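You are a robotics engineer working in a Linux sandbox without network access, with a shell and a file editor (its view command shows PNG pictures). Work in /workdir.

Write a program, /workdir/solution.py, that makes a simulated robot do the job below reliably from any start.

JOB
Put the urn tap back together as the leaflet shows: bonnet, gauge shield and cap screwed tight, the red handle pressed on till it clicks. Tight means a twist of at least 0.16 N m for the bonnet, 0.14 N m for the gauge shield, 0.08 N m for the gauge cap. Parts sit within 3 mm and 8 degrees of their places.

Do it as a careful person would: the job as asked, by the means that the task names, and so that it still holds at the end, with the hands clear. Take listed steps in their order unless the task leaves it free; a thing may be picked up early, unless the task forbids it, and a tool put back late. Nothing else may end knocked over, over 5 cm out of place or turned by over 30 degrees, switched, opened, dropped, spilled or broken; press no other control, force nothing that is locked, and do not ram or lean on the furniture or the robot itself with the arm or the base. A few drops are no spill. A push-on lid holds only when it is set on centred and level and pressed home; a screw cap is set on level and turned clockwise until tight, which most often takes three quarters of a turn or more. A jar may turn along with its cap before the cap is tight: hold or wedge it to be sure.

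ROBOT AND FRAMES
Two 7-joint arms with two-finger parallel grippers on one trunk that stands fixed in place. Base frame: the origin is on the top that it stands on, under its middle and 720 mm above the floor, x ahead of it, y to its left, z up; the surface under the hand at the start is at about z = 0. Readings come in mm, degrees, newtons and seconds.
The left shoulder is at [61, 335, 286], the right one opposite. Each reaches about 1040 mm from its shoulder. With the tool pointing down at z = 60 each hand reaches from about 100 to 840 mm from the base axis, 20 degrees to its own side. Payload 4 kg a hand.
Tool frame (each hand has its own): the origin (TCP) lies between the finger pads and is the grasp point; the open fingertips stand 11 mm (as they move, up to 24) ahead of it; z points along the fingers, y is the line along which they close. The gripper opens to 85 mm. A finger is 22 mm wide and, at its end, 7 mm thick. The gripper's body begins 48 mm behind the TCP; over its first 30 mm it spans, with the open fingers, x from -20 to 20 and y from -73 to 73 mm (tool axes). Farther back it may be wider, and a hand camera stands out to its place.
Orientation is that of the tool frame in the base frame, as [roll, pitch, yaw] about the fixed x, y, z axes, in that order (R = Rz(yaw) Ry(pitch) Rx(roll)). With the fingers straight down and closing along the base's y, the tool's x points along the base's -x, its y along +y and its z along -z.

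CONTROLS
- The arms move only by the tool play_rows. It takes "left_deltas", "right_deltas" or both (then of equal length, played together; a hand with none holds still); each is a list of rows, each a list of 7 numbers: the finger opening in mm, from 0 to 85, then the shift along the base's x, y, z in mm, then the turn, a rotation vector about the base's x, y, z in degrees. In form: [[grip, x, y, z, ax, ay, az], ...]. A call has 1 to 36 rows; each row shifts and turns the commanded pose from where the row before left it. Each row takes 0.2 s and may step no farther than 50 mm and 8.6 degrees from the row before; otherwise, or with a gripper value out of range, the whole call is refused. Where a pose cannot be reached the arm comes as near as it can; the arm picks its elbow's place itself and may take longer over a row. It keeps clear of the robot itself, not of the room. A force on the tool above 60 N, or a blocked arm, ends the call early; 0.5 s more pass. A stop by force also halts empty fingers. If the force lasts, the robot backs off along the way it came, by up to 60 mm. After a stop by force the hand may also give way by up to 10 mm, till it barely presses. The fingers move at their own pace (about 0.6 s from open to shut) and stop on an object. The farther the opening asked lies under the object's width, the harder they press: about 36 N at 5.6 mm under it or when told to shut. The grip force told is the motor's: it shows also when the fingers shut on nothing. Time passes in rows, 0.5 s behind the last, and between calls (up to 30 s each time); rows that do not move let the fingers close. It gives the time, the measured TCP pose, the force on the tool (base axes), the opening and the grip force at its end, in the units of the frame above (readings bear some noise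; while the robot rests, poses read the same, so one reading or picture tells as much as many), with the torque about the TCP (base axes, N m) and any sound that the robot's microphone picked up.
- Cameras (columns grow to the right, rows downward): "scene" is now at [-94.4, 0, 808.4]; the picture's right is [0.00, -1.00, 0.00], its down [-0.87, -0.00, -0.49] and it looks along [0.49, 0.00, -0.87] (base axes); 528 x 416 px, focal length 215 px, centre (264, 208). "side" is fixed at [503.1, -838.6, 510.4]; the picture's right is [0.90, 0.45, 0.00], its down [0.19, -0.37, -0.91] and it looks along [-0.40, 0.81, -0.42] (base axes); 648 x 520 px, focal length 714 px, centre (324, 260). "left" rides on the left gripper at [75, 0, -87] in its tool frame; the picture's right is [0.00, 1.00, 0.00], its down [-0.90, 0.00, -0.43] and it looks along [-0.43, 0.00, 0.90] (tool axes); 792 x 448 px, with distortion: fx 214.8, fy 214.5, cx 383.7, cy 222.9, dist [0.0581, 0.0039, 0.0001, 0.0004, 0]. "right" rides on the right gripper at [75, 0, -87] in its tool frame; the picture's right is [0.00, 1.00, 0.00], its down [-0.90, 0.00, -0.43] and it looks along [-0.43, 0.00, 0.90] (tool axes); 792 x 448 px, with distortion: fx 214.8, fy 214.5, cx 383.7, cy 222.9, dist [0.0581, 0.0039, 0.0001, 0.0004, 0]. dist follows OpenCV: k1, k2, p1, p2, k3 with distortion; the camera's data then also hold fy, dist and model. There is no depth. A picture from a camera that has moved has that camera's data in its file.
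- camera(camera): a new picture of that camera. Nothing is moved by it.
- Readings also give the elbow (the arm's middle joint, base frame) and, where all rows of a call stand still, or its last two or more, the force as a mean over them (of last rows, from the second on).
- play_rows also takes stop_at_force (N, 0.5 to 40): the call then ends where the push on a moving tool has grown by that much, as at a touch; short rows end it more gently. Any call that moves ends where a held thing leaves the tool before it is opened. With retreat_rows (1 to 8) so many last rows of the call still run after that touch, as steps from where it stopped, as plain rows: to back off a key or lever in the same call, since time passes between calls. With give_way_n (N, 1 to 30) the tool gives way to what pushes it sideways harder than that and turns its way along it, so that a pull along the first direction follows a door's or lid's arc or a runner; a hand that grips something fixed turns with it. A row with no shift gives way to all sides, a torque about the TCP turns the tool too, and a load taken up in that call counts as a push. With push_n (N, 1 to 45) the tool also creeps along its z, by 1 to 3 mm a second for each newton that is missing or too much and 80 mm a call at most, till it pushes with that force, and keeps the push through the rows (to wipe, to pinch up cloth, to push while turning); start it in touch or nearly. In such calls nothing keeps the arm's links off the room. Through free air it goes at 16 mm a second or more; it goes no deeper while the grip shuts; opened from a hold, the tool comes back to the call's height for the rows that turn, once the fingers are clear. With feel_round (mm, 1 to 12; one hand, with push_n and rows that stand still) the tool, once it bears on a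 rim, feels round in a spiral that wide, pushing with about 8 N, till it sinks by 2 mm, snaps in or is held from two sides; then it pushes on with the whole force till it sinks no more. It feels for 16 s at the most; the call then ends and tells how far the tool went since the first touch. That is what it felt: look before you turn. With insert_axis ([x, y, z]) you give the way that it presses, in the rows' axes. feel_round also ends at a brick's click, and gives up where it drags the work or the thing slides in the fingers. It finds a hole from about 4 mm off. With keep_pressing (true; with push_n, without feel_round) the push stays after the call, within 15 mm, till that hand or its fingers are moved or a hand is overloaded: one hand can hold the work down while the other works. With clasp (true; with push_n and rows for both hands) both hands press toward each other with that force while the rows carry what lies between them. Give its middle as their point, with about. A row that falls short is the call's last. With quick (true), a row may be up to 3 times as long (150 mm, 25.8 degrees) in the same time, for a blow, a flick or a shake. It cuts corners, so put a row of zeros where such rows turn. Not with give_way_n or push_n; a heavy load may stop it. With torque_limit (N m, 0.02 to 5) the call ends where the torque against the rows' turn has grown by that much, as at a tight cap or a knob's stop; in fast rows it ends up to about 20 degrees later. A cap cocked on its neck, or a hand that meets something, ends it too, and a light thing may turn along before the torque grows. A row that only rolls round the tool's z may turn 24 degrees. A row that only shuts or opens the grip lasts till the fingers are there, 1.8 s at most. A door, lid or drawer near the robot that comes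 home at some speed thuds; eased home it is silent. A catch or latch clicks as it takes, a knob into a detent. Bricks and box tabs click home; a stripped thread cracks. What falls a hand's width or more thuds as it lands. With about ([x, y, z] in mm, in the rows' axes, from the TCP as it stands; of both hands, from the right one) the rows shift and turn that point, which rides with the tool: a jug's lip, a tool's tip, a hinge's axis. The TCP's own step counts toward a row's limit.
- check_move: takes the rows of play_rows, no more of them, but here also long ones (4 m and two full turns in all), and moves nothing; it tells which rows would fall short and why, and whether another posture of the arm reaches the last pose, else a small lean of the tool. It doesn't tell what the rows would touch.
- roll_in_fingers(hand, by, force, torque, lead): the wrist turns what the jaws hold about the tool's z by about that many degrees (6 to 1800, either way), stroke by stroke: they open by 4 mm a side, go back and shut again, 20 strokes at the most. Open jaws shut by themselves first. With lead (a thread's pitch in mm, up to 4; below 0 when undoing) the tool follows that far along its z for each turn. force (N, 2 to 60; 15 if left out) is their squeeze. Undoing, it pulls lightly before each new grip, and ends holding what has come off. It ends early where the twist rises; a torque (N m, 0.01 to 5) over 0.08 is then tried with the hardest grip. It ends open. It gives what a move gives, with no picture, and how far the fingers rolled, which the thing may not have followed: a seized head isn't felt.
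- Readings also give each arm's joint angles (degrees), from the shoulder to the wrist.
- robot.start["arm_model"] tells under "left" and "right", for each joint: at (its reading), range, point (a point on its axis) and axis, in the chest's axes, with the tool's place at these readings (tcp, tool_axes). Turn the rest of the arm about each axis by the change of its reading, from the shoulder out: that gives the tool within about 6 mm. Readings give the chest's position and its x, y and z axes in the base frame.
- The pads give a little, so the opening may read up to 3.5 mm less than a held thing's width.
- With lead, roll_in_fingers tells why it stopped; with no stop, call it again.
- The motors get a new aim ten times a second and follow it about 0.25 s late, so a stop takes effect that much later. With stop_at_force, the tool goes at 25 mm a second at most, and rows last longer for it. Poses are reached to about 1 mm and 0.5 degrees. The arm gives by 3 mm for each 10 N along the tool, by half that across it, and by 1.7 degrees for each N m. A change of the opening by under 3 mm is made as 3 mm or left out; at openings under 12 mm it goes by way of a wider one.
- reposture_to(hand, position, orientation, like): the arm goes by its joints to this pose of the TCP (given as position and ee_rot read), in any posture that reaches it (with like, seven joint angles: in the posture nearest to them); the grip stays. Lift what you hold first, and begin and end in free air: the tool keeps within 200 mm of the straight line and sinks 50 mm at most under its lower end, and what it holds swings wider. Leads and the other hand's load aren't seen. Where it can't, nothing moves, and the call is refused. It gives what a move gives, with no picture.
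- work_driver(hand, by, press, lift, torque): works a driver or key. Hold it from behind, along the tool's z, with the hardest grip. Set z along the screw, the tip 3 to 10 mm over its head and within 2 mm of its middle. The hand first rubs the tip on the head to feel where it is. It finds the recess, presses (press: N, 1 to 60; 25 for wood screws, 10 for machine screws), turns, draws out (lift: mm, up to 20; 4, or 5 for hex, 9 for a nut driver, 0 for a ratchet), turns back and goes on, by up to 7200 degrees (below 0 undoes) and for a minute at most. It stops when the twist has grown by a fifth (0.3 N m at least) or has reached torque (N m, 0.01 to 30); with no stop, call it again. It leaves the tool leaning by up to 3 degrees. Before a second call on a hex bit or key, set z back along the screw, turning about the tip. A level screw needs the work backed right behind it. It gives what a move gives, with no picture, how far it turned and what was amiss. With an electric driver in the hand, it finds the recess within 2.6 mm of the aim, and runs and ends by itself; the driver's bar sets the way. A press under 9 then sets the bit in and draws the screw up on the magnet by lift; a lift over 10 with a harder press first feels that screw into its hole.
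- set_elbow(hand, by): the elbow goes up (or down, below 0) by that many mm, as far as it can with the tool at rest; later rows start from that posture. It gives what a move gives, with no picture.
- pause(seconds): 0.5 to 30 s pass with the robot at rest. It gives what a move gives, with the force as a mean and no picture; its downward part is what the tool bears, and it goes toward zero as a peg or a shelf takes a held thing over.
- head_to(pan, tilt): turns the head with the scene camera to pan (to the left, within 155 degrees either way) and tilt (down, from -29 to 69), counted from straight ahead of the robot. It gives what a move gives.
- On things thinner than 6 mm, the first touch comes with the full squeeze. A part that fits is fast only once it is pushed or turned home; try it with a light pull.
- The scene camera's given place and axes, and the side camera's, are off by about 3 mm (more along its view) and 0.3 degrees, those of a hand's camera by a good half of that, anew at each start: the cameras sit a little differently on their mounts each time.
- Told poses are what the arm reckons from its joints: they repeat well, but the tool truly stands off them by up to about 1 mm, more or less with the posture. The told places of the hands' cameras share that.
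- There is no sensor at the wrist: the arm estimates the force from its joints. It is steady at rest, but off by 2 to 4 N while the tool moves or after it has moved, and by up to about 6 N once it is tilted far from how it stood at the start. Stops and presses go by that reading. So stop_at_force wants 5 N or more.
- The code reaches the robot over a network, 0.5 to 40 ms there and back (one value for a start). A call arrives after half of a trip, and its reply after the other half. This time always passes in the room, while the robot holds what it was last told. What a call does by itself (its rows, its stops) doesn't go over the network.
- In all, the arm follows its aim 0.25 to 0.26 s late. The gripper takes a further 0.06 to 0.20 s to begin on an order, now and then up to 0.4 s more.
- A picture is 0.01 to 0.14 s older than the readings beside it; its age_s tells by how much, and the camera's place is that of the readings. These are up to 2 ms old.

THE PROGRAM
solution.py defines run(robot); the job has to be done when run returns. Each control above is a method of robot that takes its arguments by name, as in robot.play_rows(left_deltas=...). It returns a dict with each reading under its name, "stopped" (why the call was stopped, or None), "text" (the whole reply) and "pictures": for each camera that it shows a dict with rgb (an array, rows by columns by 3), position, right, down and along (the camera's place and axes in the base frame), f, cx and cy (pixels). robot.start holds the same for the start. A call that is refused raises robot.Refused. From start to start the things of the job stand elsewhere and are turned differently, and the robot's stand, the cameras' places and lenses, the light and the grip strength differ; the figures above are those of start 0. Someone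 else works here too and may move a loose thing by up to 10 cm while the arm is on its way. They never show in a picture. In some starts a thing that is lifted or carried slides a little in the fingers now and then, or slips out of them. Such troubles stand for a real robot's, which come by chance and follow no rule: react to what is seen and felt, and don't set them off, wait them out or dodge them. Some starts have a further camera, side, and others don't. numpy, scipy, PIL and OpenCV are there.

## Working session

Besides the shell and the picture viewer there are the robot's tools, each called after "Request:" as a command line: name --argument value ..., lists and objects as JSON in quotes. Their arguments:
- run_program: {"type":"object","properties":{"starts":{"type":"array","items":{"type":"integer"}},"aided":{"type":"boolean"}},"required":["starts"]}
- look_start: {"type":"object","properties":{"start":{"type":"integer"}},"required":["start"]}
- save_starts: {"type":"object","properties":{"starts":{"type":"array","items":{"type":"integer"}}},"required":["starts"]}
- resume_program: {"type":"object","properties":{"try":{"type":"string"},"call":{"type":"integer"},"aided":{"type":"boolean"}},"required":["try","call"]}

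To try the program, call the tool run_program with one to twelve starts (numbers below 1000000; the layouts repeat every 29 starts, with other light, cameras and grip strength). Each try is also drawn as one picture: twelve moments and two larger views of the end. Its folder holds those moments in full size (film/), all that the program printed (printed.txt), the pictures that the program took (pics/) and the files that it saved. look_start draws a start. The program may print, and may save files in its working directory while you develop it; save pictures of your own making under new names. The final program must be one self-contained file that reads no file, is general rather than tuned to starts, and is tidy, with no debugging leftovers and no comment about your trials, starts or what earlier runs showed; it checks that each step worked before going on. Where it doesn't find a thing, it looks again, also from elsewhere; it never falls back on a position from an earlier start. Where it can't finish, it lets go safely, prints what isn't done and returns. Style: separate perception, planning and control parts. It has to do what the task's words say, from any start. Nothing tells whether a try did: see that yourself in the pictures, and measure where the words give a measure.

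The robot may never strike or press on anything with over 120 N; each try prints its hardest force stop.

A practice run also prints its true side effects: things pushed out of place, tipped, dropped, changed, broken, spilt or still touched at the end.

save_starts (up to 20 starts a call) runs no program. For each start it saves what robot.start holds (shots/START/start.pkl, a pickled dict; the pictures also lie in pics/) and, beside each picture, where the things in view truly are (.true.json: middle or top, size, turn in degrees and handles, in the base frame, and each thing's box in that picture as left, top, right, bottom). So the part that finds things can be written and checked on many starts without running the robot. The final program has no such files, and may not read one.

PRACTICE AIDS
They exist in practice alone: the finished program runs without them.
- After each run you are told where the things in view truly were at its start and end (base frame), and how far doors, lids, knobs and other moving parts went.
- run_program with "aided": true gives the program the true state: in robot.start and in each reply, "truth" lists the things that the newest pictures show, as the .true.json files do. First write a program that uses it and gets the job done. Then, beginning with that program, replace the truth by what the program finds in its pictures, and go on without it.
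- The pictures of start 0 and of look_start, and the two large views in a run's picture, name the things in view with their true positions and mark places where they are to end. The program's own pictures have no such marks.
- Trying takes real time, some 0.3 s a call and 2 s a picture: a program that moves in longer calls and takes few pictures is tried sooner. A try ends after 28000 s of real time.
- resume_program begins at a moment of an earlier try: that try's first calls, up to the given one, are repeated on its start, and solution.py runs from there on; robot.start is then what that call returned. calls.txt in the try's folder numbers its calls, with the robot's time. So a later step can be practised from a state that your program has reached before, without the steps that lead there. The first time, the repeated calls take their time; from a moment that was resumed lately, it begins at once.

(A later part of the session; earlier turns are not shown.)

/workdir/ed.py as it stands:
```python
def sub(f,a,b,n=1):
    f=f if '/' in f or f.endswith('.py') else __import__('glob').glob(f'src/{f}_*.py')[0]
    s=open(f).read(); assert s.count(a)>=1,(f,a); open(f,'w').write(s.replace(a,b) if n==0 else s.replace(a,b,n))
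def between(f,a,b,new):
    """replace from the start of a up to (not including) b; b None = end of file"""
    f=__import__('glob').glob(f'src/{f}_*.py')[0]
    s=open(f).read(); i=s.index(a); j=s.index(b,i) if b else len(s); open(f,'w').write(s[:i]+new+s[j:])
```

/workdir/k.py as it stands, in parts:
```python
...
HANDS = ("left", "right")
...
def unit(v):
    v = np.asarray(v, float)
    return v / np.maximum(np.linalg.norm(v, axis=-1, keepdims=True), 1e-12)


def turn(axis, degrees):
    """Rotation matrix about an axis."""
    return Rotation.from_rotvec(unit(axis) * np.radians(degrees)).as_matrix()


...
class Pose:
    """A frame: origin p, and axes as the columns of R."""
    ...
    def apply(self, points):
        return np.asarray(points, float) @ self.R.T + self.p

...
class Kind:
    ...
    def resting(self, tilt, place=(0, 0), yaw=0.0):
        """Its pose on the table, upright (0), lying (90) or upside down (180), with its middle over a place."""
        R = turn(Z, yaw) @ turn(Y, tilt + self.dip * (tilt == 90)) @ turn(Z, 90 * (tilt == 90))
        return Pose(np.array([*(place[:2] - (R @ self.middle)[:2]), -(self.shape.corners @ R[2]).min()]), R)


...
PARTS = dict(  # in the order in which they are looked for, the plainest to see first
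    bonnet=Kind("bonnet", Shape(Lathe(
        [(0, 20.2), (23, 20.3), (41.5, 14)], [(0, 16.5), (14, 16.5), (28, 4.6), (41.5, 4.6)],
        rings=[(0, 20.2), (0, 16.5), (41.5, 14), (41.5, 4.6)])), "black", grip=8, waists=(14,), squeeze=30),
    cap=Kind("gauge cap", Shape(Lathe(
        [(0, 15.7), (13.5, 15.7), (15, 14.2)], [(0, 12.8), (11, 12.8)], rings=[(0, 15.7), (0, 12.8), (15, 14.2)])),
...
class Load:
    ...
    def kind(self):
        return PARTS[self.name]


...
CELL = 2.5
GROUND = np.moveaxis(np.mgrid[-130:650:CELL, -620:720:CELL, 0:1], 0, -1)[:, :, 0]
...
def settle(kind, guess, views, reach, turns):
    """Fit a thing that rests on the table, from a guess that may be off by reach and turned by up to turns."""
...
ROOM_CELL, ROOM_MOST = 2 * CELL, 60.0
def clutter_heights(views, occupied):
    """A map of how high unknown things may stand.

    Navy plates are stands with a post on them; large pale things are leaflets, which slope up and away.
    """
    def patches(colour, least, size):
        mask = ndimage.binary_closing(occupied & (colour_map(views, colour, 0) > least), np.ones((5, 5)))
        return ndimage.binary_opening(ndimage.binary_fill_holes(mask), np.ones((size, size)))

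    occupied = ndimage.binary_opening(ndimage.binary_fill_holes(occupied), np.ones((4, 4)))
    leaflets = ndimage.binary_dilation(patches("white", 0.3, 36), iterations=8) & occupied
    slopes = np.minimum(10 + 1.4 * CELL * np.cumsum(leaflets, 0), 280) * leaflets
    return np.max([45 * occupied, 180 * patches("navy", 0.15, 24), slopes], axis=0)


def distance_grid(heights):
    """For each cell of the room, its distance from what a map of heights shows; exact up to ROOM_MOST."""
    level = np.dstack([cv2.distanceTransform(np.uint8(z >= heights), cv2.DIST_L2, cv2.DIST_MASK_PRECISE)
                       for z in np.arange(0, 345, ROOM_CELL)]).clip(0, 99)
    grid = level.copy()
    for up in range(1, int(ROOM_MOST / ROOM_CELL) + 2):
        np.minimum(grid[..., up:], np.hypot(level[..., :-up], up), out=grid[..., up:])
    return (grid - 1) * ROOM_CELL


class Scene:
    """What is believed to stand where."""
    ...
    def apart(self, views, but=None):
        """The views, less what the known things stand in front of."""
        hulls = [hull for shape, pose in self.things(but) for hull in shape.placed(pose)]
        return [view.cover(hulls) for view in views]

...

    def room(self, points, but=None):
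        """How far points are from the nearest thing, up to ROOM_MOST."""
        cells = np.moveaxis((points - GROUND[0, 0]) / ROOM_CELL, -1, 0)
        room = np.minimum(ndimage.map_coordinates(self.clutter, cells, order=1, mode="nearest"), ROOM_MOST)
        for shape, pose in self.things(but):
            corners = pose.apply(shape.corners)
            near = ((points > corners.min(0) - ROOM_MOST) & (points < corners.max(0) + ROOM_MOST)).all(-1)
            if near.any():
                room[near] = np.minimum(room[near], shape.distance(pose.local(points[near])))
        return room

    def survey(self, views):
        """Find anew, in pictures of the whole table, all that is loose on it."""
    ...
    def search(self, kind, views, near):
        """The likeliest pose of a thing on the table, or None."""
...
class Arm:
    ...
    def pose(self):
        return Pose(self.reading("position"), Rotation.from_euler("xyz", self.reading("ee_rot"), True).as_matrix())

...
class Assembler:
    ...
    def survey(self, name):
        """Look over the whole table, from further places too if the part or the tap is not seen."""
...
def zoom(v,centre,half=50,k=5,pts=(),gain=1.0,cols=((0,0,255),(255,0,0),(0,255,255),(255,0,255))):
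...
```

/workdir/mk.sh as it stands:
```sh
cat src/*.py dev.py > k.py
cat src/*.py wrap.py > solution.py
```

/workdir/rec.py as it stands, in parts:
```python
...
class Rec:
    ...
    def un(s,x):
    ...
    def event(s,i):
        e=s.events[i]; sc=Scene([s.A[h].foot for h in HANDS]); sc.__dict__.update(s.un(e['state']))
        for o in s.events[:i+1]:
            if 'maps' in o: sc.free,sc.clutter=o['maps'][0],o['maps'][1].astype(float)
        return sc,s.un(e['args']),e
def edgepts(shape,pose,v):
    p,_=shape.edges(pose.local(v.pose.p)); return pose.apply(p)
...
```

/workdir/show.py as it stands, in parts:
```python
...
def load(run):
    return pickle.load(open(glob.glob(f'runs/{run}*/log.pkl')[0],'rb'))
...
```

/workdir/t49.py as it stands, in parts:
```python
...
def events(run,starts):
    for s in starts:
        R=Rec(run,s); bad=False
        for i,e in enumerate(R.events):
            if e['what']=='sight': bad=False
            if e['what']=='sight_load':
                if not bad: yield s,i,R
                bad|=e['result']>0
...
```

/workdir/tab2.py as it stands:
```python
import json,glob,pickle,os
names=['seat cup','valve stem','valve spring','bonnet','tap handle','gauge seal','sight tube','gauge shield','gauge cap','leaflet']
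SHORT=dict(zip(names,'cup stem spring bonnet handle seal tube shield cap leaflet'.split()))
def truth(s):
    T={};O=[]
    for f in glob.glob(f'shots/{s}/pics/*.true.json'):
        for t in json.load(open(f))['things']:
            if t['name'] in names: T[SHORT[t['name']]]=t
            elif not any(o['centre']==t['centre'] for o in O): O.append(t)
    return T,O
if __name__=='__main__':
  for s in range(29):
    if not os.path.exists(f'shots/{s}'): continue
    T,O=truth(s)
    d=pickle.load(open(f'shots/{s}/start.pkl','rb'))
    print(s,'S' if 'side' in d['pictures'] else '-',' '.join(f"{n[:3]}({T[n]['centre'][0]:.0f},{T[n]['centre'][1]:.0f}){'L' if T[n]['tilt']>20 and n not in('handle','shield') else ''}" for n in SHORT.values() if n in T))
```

```bash
cd /workdir && cat > fix2.py <<'EOF'
from ed import *
sub('g','slopes = np.minimum(10 + 1.4 * CELL * np.cumsum(leaflets, 0), 280) * leaflets','slopes = np.minimum(1.8 * CELL * np.cumsum(leaflets, 0), 270) * leaflets')
sub('g','''    """For each cell of the room, its distance from what a map of heights shows; exact up to ROOM_MOST."""''','''    """For each cell of the room, its distance from what a map of heights shows; exact up to 20 cells."""''')
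sub('g','np.arange(0, 345, ROOM_CELL)','np.arange(0, 375, ROOM_CELL)')
sub('g','for up in range(1, int(ROOM_MOST / ROOM_CELL) + 2):','for up in range(1, 21):')
sub('g','''    def room(self, points, but=None):
        """How far points are from the nearest thing, up to ROOM_MOST."""
        cells = np.moveaxis((points - GROUND[0, 0]) / ROOM_CELL, -1, 0)
        room = np.minimum(ndimage.map_coordinates(self.clutter, cells, order=1, mode="nearest"), ROOM_MOST)
''','''    def from_clutter(self, points):
        """How far points are from the nearest unknown thing."""
        cells = np.moveaxis((points - GROUND[0, 0]) / ROOM_CELL, -1, 0)
        return ndimage.map_coordinates(self.clutter, cells, order=1, mode="nearest")

    def room(self, points, but=None):
        """How far points are from the nearest thing, up to ROOM_MOST."""
        room = np.minimum(self.from_clutter(points), ROOM_MOST)
''')
EOF
python fix2.py; sh mk.sh; cat > t75.py <<'EOF'
from rec import *
import re
for run,s in ((39,24),(39,10),(39,11),(34,0),(34,2),(39,9),(39,7)):
    R=Rec(run,s); e=R.events[0]; sc=Scene([R.A[h].foot for h in HANDS]); views,=R.un(e['args']); sc.survey(views)
    seen=set()
    for p in R.pics[:8]:
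      for t in p['truth']:
        if t['name']=='leaflet' and tuple(t['centre']) not in seen:
            seen.add(tuple(t['centre'])); w,d,h=t['size']
            P=Pose(np.array([*t['centre'][:2],0.]),turn(Z,t['yaw']+90))
            out=[]
            for f in (0.1,0.4,0.7,1):
                pts=P.apply([[-d/2+f*h/1.77,y,f*h] for y in(-w/2,-w/4,0,w/4,w/2)]); out.append(sc.from_clutter(pts).round().astype(int).tolist())
            nrm=P.R@unit([-1.77,0,1]); pts=P.apply([[-d/2+f*h/1.77,0,f*h] for f in(0.1,0.4,0.7,1)])+40*nrm
            print(s,t['centre'],t['size'],t['yaw'],out,'40 off:',sc.from_clutter(pts).round())
EOF
python t75.py
```

```text
24 [435.0, -498.0, 133.0] [420.0, 193.0, 265.0] -91.0 [[-5, -5, -5, -5, -2], [-4, -4, -4, -5, -2], [-4, -5, -4, -5, -3], [-5, -5, -5, -5, -4]] 40 off: [17. 33. 33. 32.]
24 [383.0, 139.0, 133.0] [420.0, 193.0, 265.0] -91.0 [[0, -5, -5, -5, -5], [1, -5, -4, -3, -5], [1, -4, -5, -3, -5], [2, -5, -5, -5, -5]] 40 off: [19. 34. 34. 33.]
10 [506.0, -710.0, 133.0] [420.0, 193.0, 265.0] -91.0 [[-5, -5, -5, -5, -4], [0, -2, -3, -4, -3], [12, 11, 11, 2, -3], [12, 11, 10, -1, -5]] 40 off: [21. 36. 42. 40.]
10 [453.0, -72.0, 133.0] [420.0, 193.0, 265.0] -90.0 [[-3, -5, -5, -5, -5], [0, -1, -1, -1, -1], [0, -1, -1, -1, -1], [1, -5, -5, -5, -5]] 40 off: [19. 37. 36. 34.]
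11 [506.0, -639.0, 133.0] [420.0, 193.0, 265.0] -91.0 [[-5, -5, -5, -5, -3], [-1, -3, -4, -4, -2], [-1, -2, -4, -5, -2], [-5, -5, -5, -5, -5]] 40 off: [16. 34. 34. 31.]
11 [446.0, 1.0, 133.0] [420.0, 193.0, 265.0] -93.0 [[-5, -5, -5, -5, -5], [-1, -3, -4, -4, -4], [0, -3, -4, -4, -4], [2, -4, -4, -5, -5]] 40 off: [21. 36. 36. 34.]
0 [541.0, -674.0, 133.0] [420.0, 193.0, 265.0] -91.0 [[-5, -5, -5, -5, -3], [0, -2, -3, -4, -2], [0, -2, -4, -5, -2], [-1, -2, -4, -5, -5]] 40 off: [21. 36. 36. 34.]
0 [489.0, -24.0, 133.0] [420.0, 193.0, 265.0] -91.0 [[-2, -5, -5, -5, -5], [0, -4, -4, -4, -3], [0, -5, -4, -4, -4], [1, -5, -5, -5, -5]] 40 off: [18. 34. 33. 32.]
2 [506.0, -710.0, 133.0] [420.0, 193.0, 265.0] -91.0 [[-5, -5, -5, -5, -4], [0, -2, -3, -5, -2], [10, 9, 8, -1, -3], [9, 8, 7, -4, -3]] 40 off: [17. 34. 40. 38.]
2 [454.0, -76.0, 133.0] [420.0, 193.0, 265.0] -92.0 [[-2, -5, -5, -5, -3], [0, -3, -2, -4, -4], [1, -3, -2, -5, -4], [3, -4, -5, -5, -5]] 40 off: [18. 36. 35. 33.]
9 [505.0, -569.0, 133.0] [420.0, 193.0, 265.0] -91.0 [[-5, -5, -5, -5, -3], [0, -2, -3, -4, -1], [0, -1, -3, -5, -1], [-5, -5, -5, -5, -5]] 40 off: [16. 35. 34. 32.]
9 [453.0, 82.0, 133.0] [420.0, 193.0, 265.0] -91.0 [[-3, -5, -5, -5, -5], [0, -4, -1, -3, -4], [0, -4, -1, -3, -4], [0, -4, -5, -5, -5]] 40 off: [19. 37. 36. 34.]
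7 [506.0, -710.0, 133.0] [420.0, 193.0, 265.0] -91.0 [[-5, -5, -5, -5, -4], [0, -2, -3, -5, -3], [0, -2, -4, -5, -3], [-1, -2, -4, -5, -5]] 40 off: [21. 36. 36. 34.]
7 [454.0, -76.0, 133.0] [420.0, 193.0, 265.0] -91.0 [[-5, -5, -5, -5, -5], [1, -4, -2, -3, -1], [1, -5, -2, -4, -2], [-2, -5, -5, -4, -5]] 40 off: [18. 36. 35. 33.]
```

```bash
cd /workdir && grep -E "SIGHT [0-9.]+s handle" runs/039_start13/trace.txt | cut -c1-150 | head -16; grep -E "SIGHT [0-9.]+s handle" runs/039_start24/trace.txt | cut -c1-150 | head -16; python - <<'EOF'
from tab2 import *
EOF
```

```text
237  445.4 E33 SIGHT 0.1s handle [100.5 -84.5   8.6] tilt 99 yaw 177 TRUE [100.0, -85.0, 9.0] tilt 99 (n237)
243  452.4 E34 SIGHT 0.1s handle [101.4 -84.5   8.4] tilt 99 yaw -3 TRUE [100.0, -85.0, 9.0] tilt 99 (n243)
249  459.6 E35 SIGHT 0.1s handle [100.6 -84.4   8.6] tilt 99 yaw 177 TRUE [100.0, -85.0, 9.0] tilt 99 (n249)
255  466.4 E36 SIGHT 0.1s handle [101.4 -84.3   8.5] tilt 99 yaw -2 TRUE [100.0, -85.0, 9.0] tilt 99 (n255)
261  473.5 E37 SIGHT 0.1s handle [100.6 -84.3   8.5] tilt 99 yaw 177 TRUE [100.0, -85.0, 9.0] tilt 99 (n261)
267  480.1 E38 SIGHT 0.1s handle [101.  -84.5   8.5] tilt 99 yaw -3 TRUE [100.0, -85.0, 9.0] tilt 99 (n267)
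273  487.1 E39 SIGHT 0.1s handle [100.3 -84.7   8.5] tilt 99 yaw 177 TRUE [100.0, -85.0, 9.0] tilt 99 (n273)
334  594.1 E43 SIGHT 0.1s handle [100.7 -84.6   8.6] tilt 99 yaw 177 TRUE [100.0, -85.0, 9.0] tilt 99 (n334)
340  601.2 E44 SIGHT 0.1s handle [101.5 -84.4   8.4] tilt 99 yaw -3 TRUE [100.0, -85.0, 9.0] tilt 99 (n340)
346  608.2 E45 SIGHT 0.1s handle [100.5 -84.3   8.5] tilt 99 yaw 177 TRUE [100.0, -85.0, 9.0] tilt 99 (n346)
352  614.9 E46 SIGHT 0.1s handle [101.5 -84.5   8.5] tilt 99 yaw -3 TRUE [100.0, -85.0, 9.0] tilt 99 (n352)
358  621.9 E47 SIGHT 0.1s handle [101.1 -84.6   8.6] tilt 99 yaw -3 TRUE [100.0, -85.0, 9.0] tilt 99 (n358)
360  623.8 E48 SIGHT 0.2s handle [101.1 -85.    8.8] tilt 99 yaw -3 TRUE [100.0, -85.0, 9.0] tilt 99 (n360)
379  647.2 E51 SIGHT 0.1s handle [ -10.9 -169.9    8.4] tilt 99 yaw 26 TRUE [-11.0, -170.0, 9.0] tilt 99 (n379)
381  649.0 E52 SIGHT 0.2s handle [ -10.8 -170.1    8.1] tilt 99 yaw 27 TRUE [-11.0, -170.0, 9.0] tilt 99 (n381)
401  676.9 E55 SIGHT 0.2s handle [  -8.8 -169.9   24.8] tilt 0 yaw -95 TRUE [-9.0, -170.0, 25.0] tilt 0 (n401)
364  577.8 E50 SIGHT 0.1s handle [306.7 489.4   8.4] tilt 99 yaw -75 TRUE [306.0, 489.0, 9.0] tilt 99 (n364)
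366  579.7 E51 SIGHT 0.2s handle [306.7 489.8   8.5] tilt 99 yaw -76 TRUE [306.0, 489.0, 9.0] tilt 99 (n366)
421  624.7 E55 SIGHT 1.6s handle [170.2 -45.2   8.4] tilt 99 yaw 56 TRUE [168.0, -44.0, 10.0] tilt 89 (n421)
430  650.0 E56 SIGHT 0.1s handle [170.  -45.7   8.5] tilt 99 yaw 57 TRUE [168.0, -44.0, 10.0] tilt 89 (n430)
432  651.9 E57 SIGHT 0.2s handle [170.  -45.8   8.5] tilt 99 yaw 57 TRUE [168.0, -44.0, 10.0] tilt 89 (n432)
455  696.9 E60 SIGHT 0.1s handle [ 138.3 -108.2    8.3] tilt 99 yaw 65 TRUE [142.0, -108.0, 10.0] tilt 89 (n455)
458  699.1 E61 SIGHT 0.1s handle [ 140.3 -108.4    8.3] tilt 99 yaw 60 TRUE [142.0, -108.0, 10.0] tilt 89 (n458)
462  702.4 E62 SIGHT 0.1s handle [ 139.2 -111.2    8.5] tilt 99 yaw -124 TRUE [142.0, -108.0, 10.0] tilt 89 (n462)
470  728.0 E63 SIGHT 0.1s handle [ 143.  -109.5    8.5] tilt 99 yaw 51 TRUE [142.0, -108.0, 10.0] tilt 89 (n470)
478  751.6 E64 SIGHT 0.1s handle [ 142.9 -108.1    8.4] tilt 99 yaw -131 TRUE [142.0, -108.0, 10.0] tilt 89 (n478)
528  832.4 E67 SIGHT 0.1s handle [ 142.4 -109.6    8.4] tilt 99 yaw 49 TRUE [142.0, -108.0, 10.0] tilt 89 (n528)
530  834.3 E68 SIGHT 0.2s handle [ 143.2 -109.2    7.7] tilt 99 yaw 48 TRUE [142.0, -108.0, 10.0] tilt 89 (n530)
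554  870.7 E71 SIGHT 0.2s handle [-95.2 163.8  24.6] tilt 0 yaw -135 TRUE [-96.0, 164.0, 25.0] tilt 0 (n554)
559  876.6 E72 SIGHT 0.2s handle [-96.  164.   24.8] tilt 0 yaw -165 TRUE [-96.0, 164.0, 25.0] tilt 0 (n559)
561  878.8 E73 SIGHT 0.2s handle [-96.3 164.2  24.4] tilt 0 yaw -165 TRUE [-96.0, 164.0, 25.0] tilt 0 (n561)
618  951.1 E80 SIGHT 0.2s handle [ 50.1 159.6  24.6] tilt 0 yaw -60 TRUE [50.0, 159.0, 25.0] tilt 0 (n618)
```

```bash
cd /workdir && cat > t76.py <<'EOF'
from rec import *
R=Rec(39,13); ims=[]; kind=PARTS['handle']
for i in (33,34):
    sc,(name,views),e=R.event(i); b=sc.loose.pop('handle'); vs=sc.apart(views); v=vs[-1]
    for yaw in (-3,177):
        g=kind.resting(90,b.apply(kind.middle),yaw); m=settle(kind,g,vs,10,8)
        print(i,yaw,round(m.score,2),m.edges,round(m.colour,2),m.pose.apply(kind.middle))
        ims.append(zoom(v,b.apply(kind.middle),45,5,[edgepts(kind.shape,m.pose,v)],cols=((0,255,255),)))
    ims.append(zoom(v,b.apply(kind.middle),45,5))
cv2.imwrite('v/flip.png',np.vstack([np.hstack(ims[:3]),np.hstack(ims[3:])]))
EOF
python t76.py
```

```text
33 -3 0.6 232 0.96 [100.91 -84.96   8.54]
33 177 0.71 149 0.96 [100.47 -84.48   8.6 ]
34 -3 0.82 215 0.96 [101.41 -84.52   8.43]
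34 177 0.33 233 0.76 [104.04 -84.96   8.42]
```

View /workdir/v/flip.png

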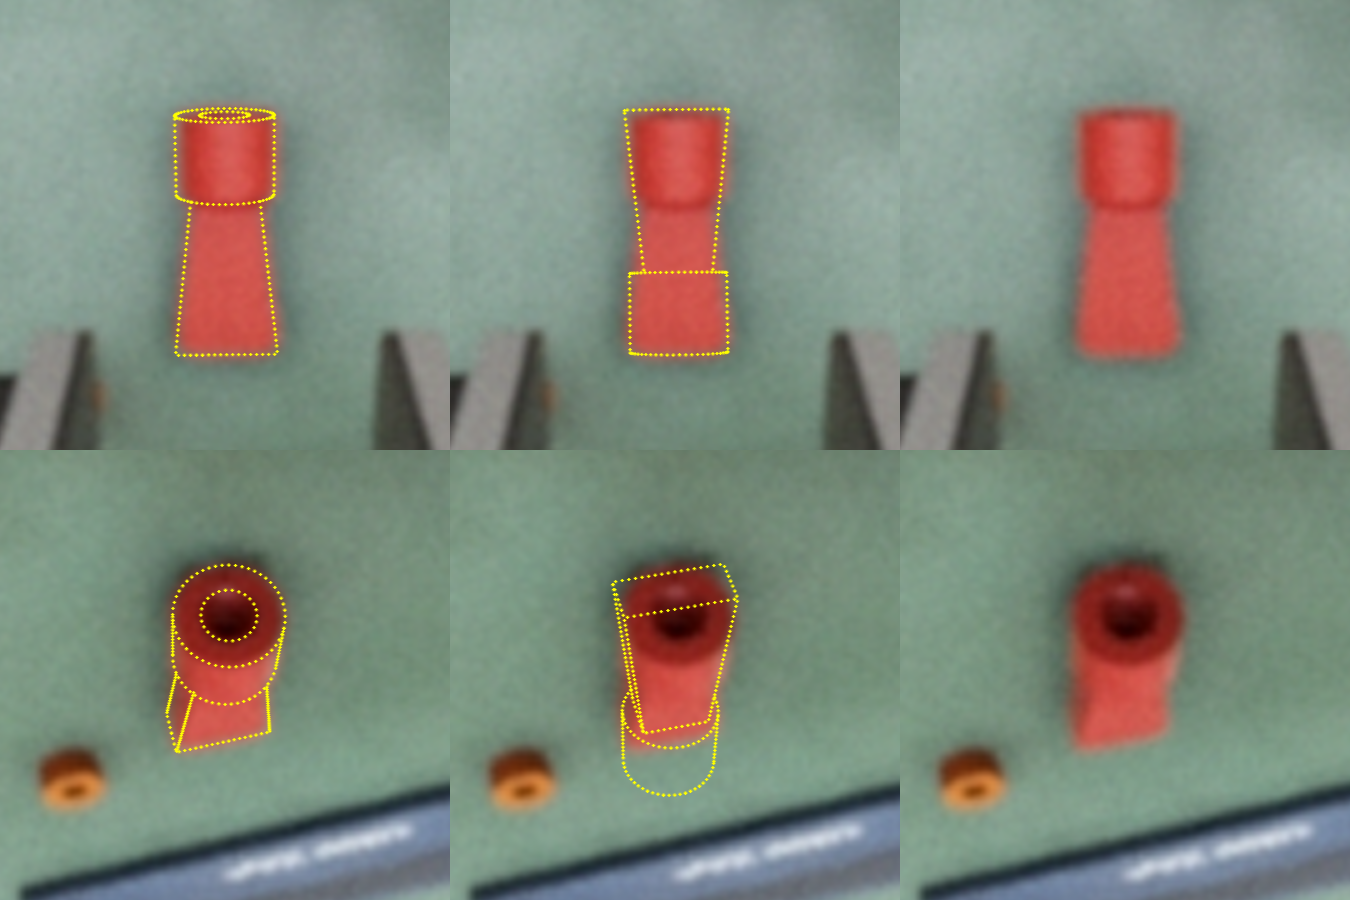

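```bash
cd /workdir && for s in 24 9 7; do echo == $s; grep -E -B0 "slid True" runs/039_start$s/trace.txt | cut -c1-200; done; awk '$1>=44 && $1<=130' runs/039_start24/trace.txt | grep -E "SIGHT_LOAD|>> take|SIGHT |\(1, array\(\[0., 0., 0.\]\)" | cut -c1-180 | head -30
```

```text
== 24
 59  100.6 E4 SIGHT_LOAD 0.1s cup slid True 0.10 0.71 held [ 1.1  0.2 41.9] ax [ -2.2   0.  -57.3] | [159.  201.  107.8] tilt 2 yaw -75 TRUE [159.0, 200.0, 108.0] tilt 3 (n59)
--
 90  137.7 E10 SIGHT_LOAD 0.1s cup slid True 0.18 0.78 held [ 0.4 -0.1 42.6] ax [ -1.5   0.  -57.3] | [158.7 201.  106.5] tilt 2 yaw -46 TRUE [159.0, 201.0, 106.0] tilt 0 (n90)
--
119  174.8 E15 SIGHT_LOAD 0.1s cup slid True 0.02 0.67 held [-0.7 -0.1 44. ] ax [  0.3  -0.  -57.3] | [119.6 135.9 104.5] tilt 0 yaw -16 TRUE [120.0, 137.0, 106.0] tilt 0 (n119)
--
438  659.6 E58 SIGHT_LOAD 1.2s handle slid True 0.23 0.51 held [ 4.3 -0.1 11.9] ax [-56.1  -0.1 -11.9] | [174.1 -39.2  66.6] tilt 88 yaw 57 TRUE [176.0, -37.0, 59.0] tilt 89 (n438)
--
1112 1522.3 E138 SIGHT_LOAD 1.2s handle slid True 0.23 0.68 held [-2.5  0.3 40.5] ax [  6.9  -0.3 -56.9] | [159.7 200.9 160.1] tilt 7 yaw -88 TRUE [160.0, 199.0, 158.0] tilt 5 (n1112)
== 9
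 80  129.9 E7 SIGHT_LOAD 0.1s cup slid True 0.23 0.71 held [ 0.2 -0.1 43.5] ax [  0.3  -0.  -57.3] | [231.3 205.8 106.8] tilt 0 yaw -1 TRUE [231.0, 204.0, 108.0] tilt 0 (n80)
--
268  364.1 E34 SIGHT_LOAD 0.1s spring slid True 0.53 0.73 held [ 0.4  0.1 31.9] ax [ -1.3  -0.  -57.3] | [230.1 131.2  89.2] tilt 1 yaw 14 TRUE [230.0, 130.0, 93.0] tilt 0 (n268)
== 7
301  512.1 E40 SIGHT_LOAD 1.2s handle slid True 0.47 0.75 held [ 2.   0.  42.1] ax [ -3.   -0.  -57.2] | [229.7 -12.1 172.8] tilt 3 yaw -91 TRUE [230.0, -13.0, 171.0] tilt 0 (n301)
--
490  758.5 E67 SIGHT_LOAD 0.6s shield slid True 0.48 0.82 held [-70.6   0.  -40.4] ax [47.8 -0.  31.6] | [ 81.4 160.3  65.2] tilt 104 yaw 21 TRUE [80.0, 159.0, 48.0] tilt 93 (n490)
 44   82.7 E1 SIGHT 0.3s cup [132.1 -18.   11.4] tilt 0 yaw -0 TRUE [132.0, -18.0, 11.0] tilt 0 (n44)
 46   84.9 E2 SIGHT 0.3s cup [132.  -18.1  11.1] tilt 0 yaw -0 TRUE [132.0, -18.0, 11.0] tilt 0 (n46)
 49   90.5 r play (1, array([0., 0., 0.]))  -> [132.  -18.4  39. ] F [ 0.5 -0.4  2.1] w 16.9 13.8 q [54, 36, -31, 129, 43, 26, 14]   
 57   98.6 E3 SIGHT_LOAD 0.1s cup slid False 0.20 0.47 held [ 0.3  0.  38.9] ax [  0.    0.  -57.3] | [120.1 136.3 111.1] tilt 0 yaw -75 TRUE [121.0, 136.0, 108.0] tilt 3 (n57)
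 59  100.6 E4 SIGHT_LOAD 0.1s cup slid True 0.10 0.71 held [ 1.1  0.2 41.9] ax [ -2.2   0.  -57.3] | [159.  201.  107.8] tilt 2 yaw -75 TRUE [159.0, 200.0, 108.0] tilt 3 (n59)
 60  101.5 r play (1, array([0., 0., 0.]))  -> [158.5 200.5 138.9] F [ 0.6 -1.4 -1.3] w 17.7 4.8 q [66, 42, -23, 80, 17, 61, -33]   
 61  101.5 E5 SIGHT_LOAD 0.1s cup slid False 0.69 0.69 held [ 1.1  0.2 41.9] ax [ -2.2   0.  -57.3] | [159. 201. 108.] tilt 2 yaw -75 TRUE [159.0, 200.0, 108.0] tilt 3 (n61)
 66  110.2 E6 SIGHT_LOAD 0.1s cup slid False 0.52 0.66 held [ 1.1  0.2 41.9] ax [ -2.2   0.  -57.3] | [ 49.8 159.5  46.7] tilt 0 yaw 15 TRUE [50.0, 159.0, 46.0] tilt 4 (n66)
 69  114.1 r play (1, array([0., 0., 0.]))  -> [ 49.7 159.6  41.4] F [ 1.3  0.1 -0.4] w 29.6 0.1 q [70, 51, -38, 94, 41, 51, 24]   
 71  117.9 r play (1, array([0., 0., 0.]))  -> [ 47.4 161.2  97.1] F [ 0.5  0.8 -2.4] w 35.6 0.1 q [68, 47, -43, 92, 38, 58, 27]   
 74  120.3 >> take right cost 1.0 lean 0
 75  120.3 E7 SIGHT 0.3s cup [ 51.5 159.9  11.3] tilt 0 yaw 15 TRUE [51.0, 160.0, 11.0] tilt 0 (n75)
 77  122.5 E8 SIGHT 0.3s cup [ 51.5 159.8  11.4] tilt 0 yaw 15 TRUE [51.0, 160.0, 11.0] tilt 0 (n77)
 80  128.0 r play (1, array([0., 0., 0.]))  -> [ 51.7 159.7  39. ] F [-0.6  0.  -1.3] w 16.4 16.7 q [71, 49, -32, 96, 34, 46, 1]   
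 88  135.6 E9 SIGHT_LOAD 0.1s cup slid False 0.39 0.58 held [ 0.2 -0.  38.6] ax [  0.   -0.  -57.3] | [120.6 136.7 111. ] tilt 0 yaw -46 TRUE [120.0, 136.0, 107.0] tilt 0 (n88)
 90  137.7 E10 SIGHT_LOAD 0.1s cup slid True 0.18 0.78 held [ 0.4 -0.1 42.6] ax [ -1.5   0.  -57.3] | [158.7 201.  106.5] tilt 2 yaw -46 TRUE [159.0, 201.0, 106.0] tilt 0 (n90)
 91  138.5 r play (1, array([0., 0., 0.]))  -> [158.6 200.7 138.3] F [ 0.7 -0.1 -1.4] w 17.7 3.8 q [68, 42, -21, 80, 16, 61, -32]   
 92  138.5 E11 SIGHT_LOAD 0.1s cup slid False 0.78 0.78 held [ 0.4 -0.1 42.6] ax [ -1.5   0.  -57.3] | [158.6 200.9 106.7] tilt 2 yaw -46 TRUE [159.0, 201.0, 106.0] tilt 0 (n92)
 97  148.1 E12 SIGHT_LOAD 0.1s cup slid False 0.59 0.60 held [ 0.4 -0.1 42.6] ax [ -1.5   0.  -57.3] | [ 50.2 160.   46.1] tilt 0 yaw 44 TRUE [51.0, 160.0, 46.0] tilt 2 (n97)
100  152.0 r play (1, array([0., 0., 0.]))  -> [ 49.3 161.   42.9] F [ 0.1 -0.1 -1.6] w 29.6 0.2 q [70, 50, -37, 94, 39, 50, 26]   
102  156.6 r play (1, array([0., 0., 0.]))  -> [ 48.5 161.   97.2] F [-0.1  0.  -1.7] w 35.6 0.1 q [68, 46, -40, 92, 35, 57, 28]   
105  159.2 >> take right cost 1.0 lean 0
106  159.2 E13 SIGHT 0.3s cup [ 50.5 160.2  11.4] tilt 0 yaw 44 TRUE [50.0, 160.0, 11.0] tilt 0 (n106)
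108  161.4 E14 SIGHT 0.3s cup [ 50.5 160.2  11.3] tilt 0 yaw 44 TRUE [50.0, 160.0, 11.0] tilt 0 (n108)
111  167.3 r play (1, array([0., 0., 0.]))  -> [ 50.5 160.4  38.6] F [-0.3 -0.1 -0.1] w 16.9 8.9 q [72, 48, -31, 96, 33, 45, 2]   
119  174.8 E15 SIGHT_LOAD 0.1s cup slid True 0.02 0.67 held [-0.7 -0.1 44. ] ax [  0.3  -0.  -57.3] | [119.6 135.9 104.5] tilt 0 yaw -16 TRUE [120.0, 137.0, 106.0] tilt 0 (n119)
120  174.8 E16 SIGHT_LOAD 0.1s cup slid False 0.70 0.71 held [-0.7 -0.1 44. ] ax [  0.3  -0.  -57.3] | [119.6 135.9 104.5] tilt 0 yaw -16 TRUE [120.0, 137.0, 106.0] tilt 0 (n120)
124  180.0 E17 SIGHT_LOAD 0.1s cup slid False 0.70 0.69 held [-0.7 -0.1 44. ] ax [  0.3  -0.  -57.3] | [ 50.4 159.7  45.6] tilt 0 yaw 43 TRUE [50.0, 161.0, 47.0] tilt 0 (n124)
127  184.0 r play (1, array([0., 0., 0.]))  -> [ 50.  160.6  43.9] F [-0.3 -0.2 -1.6] w 28.9 0.0 q [72, 48, -30, 96, 32, 45, 2]   
129  188.0 r play (1, array([0., 0., 0.]))  -> [ 50.4 160.4  98.4] F [ 0.2 -0.3 -1.8] w 35.6 0.0 q [70, 43, -34, 94, 28, 52, 5]   
```

```bash
cd /workdir && cat > t77.py <<'EOF'
import glob,re,sys
import numpy as np
part=sys.argv[2]
for d in sorted(glob.glob('runs/%s_start*'%sys.argv[1])):
    try: L=open(d+'/trace.txt').read().split('\n')
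    except: continue
    on=False; out=[]; last=None
    for l in L:
        if '=====' in l: on=l.strip().endswith(part)
        if not on: continue
        m=re.search(r' w (\S+) (\S+) q',l)
        if m:
            w,f=map(float,m.groups())
            if f>0.7 and (last is None or last[1]<=0.7): out.append('| G %.1f/%.0f'%(w,f))
            last=(w,f)
        m=re.search(r'SIGHT_LOAD.*slid (\w+).*\| \[(.*?)\].*TRUE \[(.*?)\] tilt (\d+)',l)
        if m: out.append('(%.1f/%.0f dz %.0f t%s%s)'%(*last,float(m.group(3).split(',')[2])-float(m.group(2).split()[2]),m.group(4),' SLID'*(m.group(1)=='True')))
    print(d[5:],' '.join(out)[:330])
EOF
python t77.py '03[49]' cup
```

```text
034_start0 | G 18.4/4 (18.4/3 dz -1 t0) (18.4/3 dz -1 t0) (18.4/4 dz -1 t0)
034_start1 | G 19.2/2 (19.2/2 dz -0 t0) (19.2/2 dz 0 t1) | G 19.2/3 (19.2/3 dz 0 t0) (19.2/3 dz 0 t0) (19.2/3 dz -0 t0)
034_start2 | G 25.2/2 (19.2/3 dz 1 t0) (19.2/3 dz 1 t0) (19.2/2 dz 0 t0)
034_start24 | G 19.2/2 (19.2/2 dz 0 t0) (19.2/2 dz -0 t0) (19.2/2 dz 0 t0)
034_start25 | G 18.4/4 (18.4/3 dz 0 t0) (18.4/3 dz 0 t0) (18.4/4 dz 0 t0)
034_start6 | G 19.4/2 | G 19.4/2 (19.4/2 dz -0 t90) (19.4/2 dz 1 t2) | G 18.6/3 (18.6/2 dz 1 t1 SLID) (18.6/2 dz 1 t1) (18.6/2 dz 1 t0) | G 19.4/2 (19.4/2 dz -2 t1) (19.4/2 dz -2 t0)
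039_start10 | G 18.5/4 (18.5/5 dz 1 t0) (18.5/5 dz 0 t0) (18.5/4 dz 1 t0)
039_start11 | G 17.7/4 (17.7/6 dz 0 t0) (17.7/6 dz 0 t0) (17.7/6 dz 0 t0)
039_start12 | G 16.4/8 (16.4/8 dz 1 t0) (16.4/8 dz 0 t0) (16.4/9 dz 0 t0)
039_start13 | G 18.1/3 (18.1/4 dz -0 t0) (18.1/3 dz -0 t0) (18.1/3 dz -0 t0)
039_start14 
039_start24 | G 16.9/14 (17.7/4 dz -3 t3) (17.7/5 dz 0 t3 SLID) (17.7/5 dz 0 t3) (17.7/4 dz -1 t4) | G 16.4/17 (17.7/4 dz -4 t0) (17.7/4 dz -0 t0 SLID) (17.7/4 dz -1 t0) (17.7/4 dz -0 t2) | G 16.9/9 (16.9/6 dz 2 t0 SLID) (16.9/6 dz 2 t0) (16.9/6 dz 1 t0) | G 18.7/6 (17.2/5 dz -0 t0) (17.2/5 dz -0 t0) (17.2/6 dz 0 t0)
039_start3 
039_start4 | G 18.0/4 (18.0/5 dz 0 t0) (18.0/5 dz -0 t0) | G 18.0/4 (18.0/4 dz -0 t0) (18.0/4 dz -1 t0) (18.0/4 dz -1 t0)
039_start5 | G 17.9/4 (17.9/4 dz -0 t0) (17.9/4 dz -0 t0) | G 17.9/4 (17.9/4 dz 0 t0) (17.9/4 dz 0 t0) (17.9/4 dz -0 t0)
039_start7 | G 17.2/8 (18.0/6 dz -2 t2) (18.0/6 dz -3 t2) (18.0/6 dz -2 t0)
039_start8 | G 18.2/5 (18.2/5 dz 0 t0) (18.2/5 dz 0 t0) (18.2/4 dz 1 t0)
039_start9 | G 18.0/4 (18.0/4 dz 0 t0) (18.0/4 dz 0 t0) | G 16.6/12 (17.6/5 dz 1 t0 SLID) (17.6/5 dz 1 t0) (17.6/5 dz 1 t0) | G 18.0/5 (18.0/5 dz -0 t1) (18.0/4 dz 0 t1) (18.0/5 dz -1 t1)
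```

```bash
cd /workdir && awk '($1>=48 && $1<=56)||($1>=79 && $1<=84)||($1>=110 && $1<=115)' runs/039_start24/trace.txt | cut -c1-170 | sed 's/ q \[.*\]//'; python - <<'EOF'
import pickle,glob,numpy as np,re
for d in sorted(glob.glob('runs/039_start*')):
    try: R=pickle.load(open(d+'/rec.pkl','rb'))
    except: continue
    out=[]
    for e in R['events']:
        if e['what']=='sight_load' and e['args'][0][1]=='cup':
            T=e['args'][2][2]; y=np.degrees(np.arctan2(T[1,0],T[0,0])); v=round((e['truth']['seat cup']['yaw']-y)%180)
            if not out or abs(out[-1]-v)>2: out.append(v)
    print(d,out)
EOF
```

```text
 48   89.5 r play (15, array([  0.,   0., -45.])) {'stop_at_force': 6.0} -> [132.  -18.5  38.7] F [ 0.4  0.2 -1.1] w 35.6 0.1   
 49   90.5 r play (1, array([0., 0., 0.]))  -> [132.  -18.4  39. ] F [ 0.5 -0.4  2.1] w 16.9 13.8   
 50   91.2 r play (1, array([0., 0., 4.]))  -> [132.2 -17.8  42.3] F [-0.8 -1.4 -0.6] w 19.2 9.5 stopped in row 1 (right hand): the held 
 51   91.9 r play (1, array([-0.2, -0.3,  0.1]))  -> [132.2 -17.8  42.3] F [-0.5 -1.4 -1.5] w 17.7 5.3   
 52   93.3 r play (4, array([ 0.,  0., 45.]))  -> [131.9 -18.3  88.1] F [-0.9 -1.2 -3.6] w 17.7 5.0   
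 54   95.1 r play (5, array([ 0.,  0., 75.]))  -> [132.  -18.5 163. ] F [-0.8  0.8 -1.7] w 17.7 4.5   
 55   97.4 r play (9, array([-11.7, 154.1,   0. ]))  -> [119.7 135.9 163.2] F [ 0.2 -1.3 -2.2] w 17.7 5.1   
 56   98.6 r play (3, array([  0. ,   0. , -23.5]))  -> [120.  136.1 139. ] F [ 1.1  0.2 -0.8] w 17.7 4.5   
 56   98.6 >> lower 
 79  127.1 r play (15, array([  0.,   0., -45.])) {'stop_at_force': 6.0} -> [ 51.3 158.9  38.8] F [ 0.2  0.6 -1.8] w 35.6 0.1   
 80  128.0 r play (1, array([0., 0., 0.]))  -> [ 51.7 159.7  39. ] F [-0.6  0.  -1.3] w 16.4 16.7   
 81  128.8 r play (1, array([0., 0., 4.]))  -> [ 51.  160.1  43.1] F [-0.1  0.4 -0.2] w 17.9 6.5 stopped in row 1 (right hand): the held th
 82  129.6 r play (1, array([ 0.5, -0.3, -0.4]))  -> [ 51.  160.1  43.1] F [-0.5  0.5 -1.4] w 17.7 4.3   
 83  130.9 r play (4, array([ 0.,  0., 45.]))  -> [ 51.9 159.7  88. ] F [-0.6 -0.2 -2.4] w 17.7 4.2   
110  166.4 r play (16, array([  0.,   0., -45.])) {'stop_at_force': 6.0} -> [ 50.6 160.3  38.1] F [ 0.  -0.2 -0.5] w 35.6 0.1   
111  167.3 r play (1, array([0., 0., 0.]))  -> [ 50.5 160.4  38.6] F [-0.3 -0.1 -0.1] w 16.9 8.9   
112  168.1 r play (1, array([0., 0., 4.]))  -> [ 50.6 159.8  42.7] F [-0.2  0.3  1. ] w 17.9 7.3 stopped in row 1 (right hand): the held th
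113  168.8 r play (1, array([-0.1,  0.4, -0.1]))  -> [ 50.7 159.8  42.8] F [-0.1  0.3  1.4] w 16.9 6.1   
114  170.2 r play (4, array([ 0.,  0., 45.]))  -> [ 50.6 160.3  88. ] F [-0.1  0.  -1.9] w 16.9 5.9   
runs/039_start10 [176]
runs/039_start11 [64]
runs/039_start13 [108]
runs/039_start24 [12, 45, 75]
runs/039_start4 [17, 46]
runs/039_start5 [156, 20]
runs/039_start7 [92]
runs/039_start8 [147]
runs/039_start9 [55, 75, 90]
```

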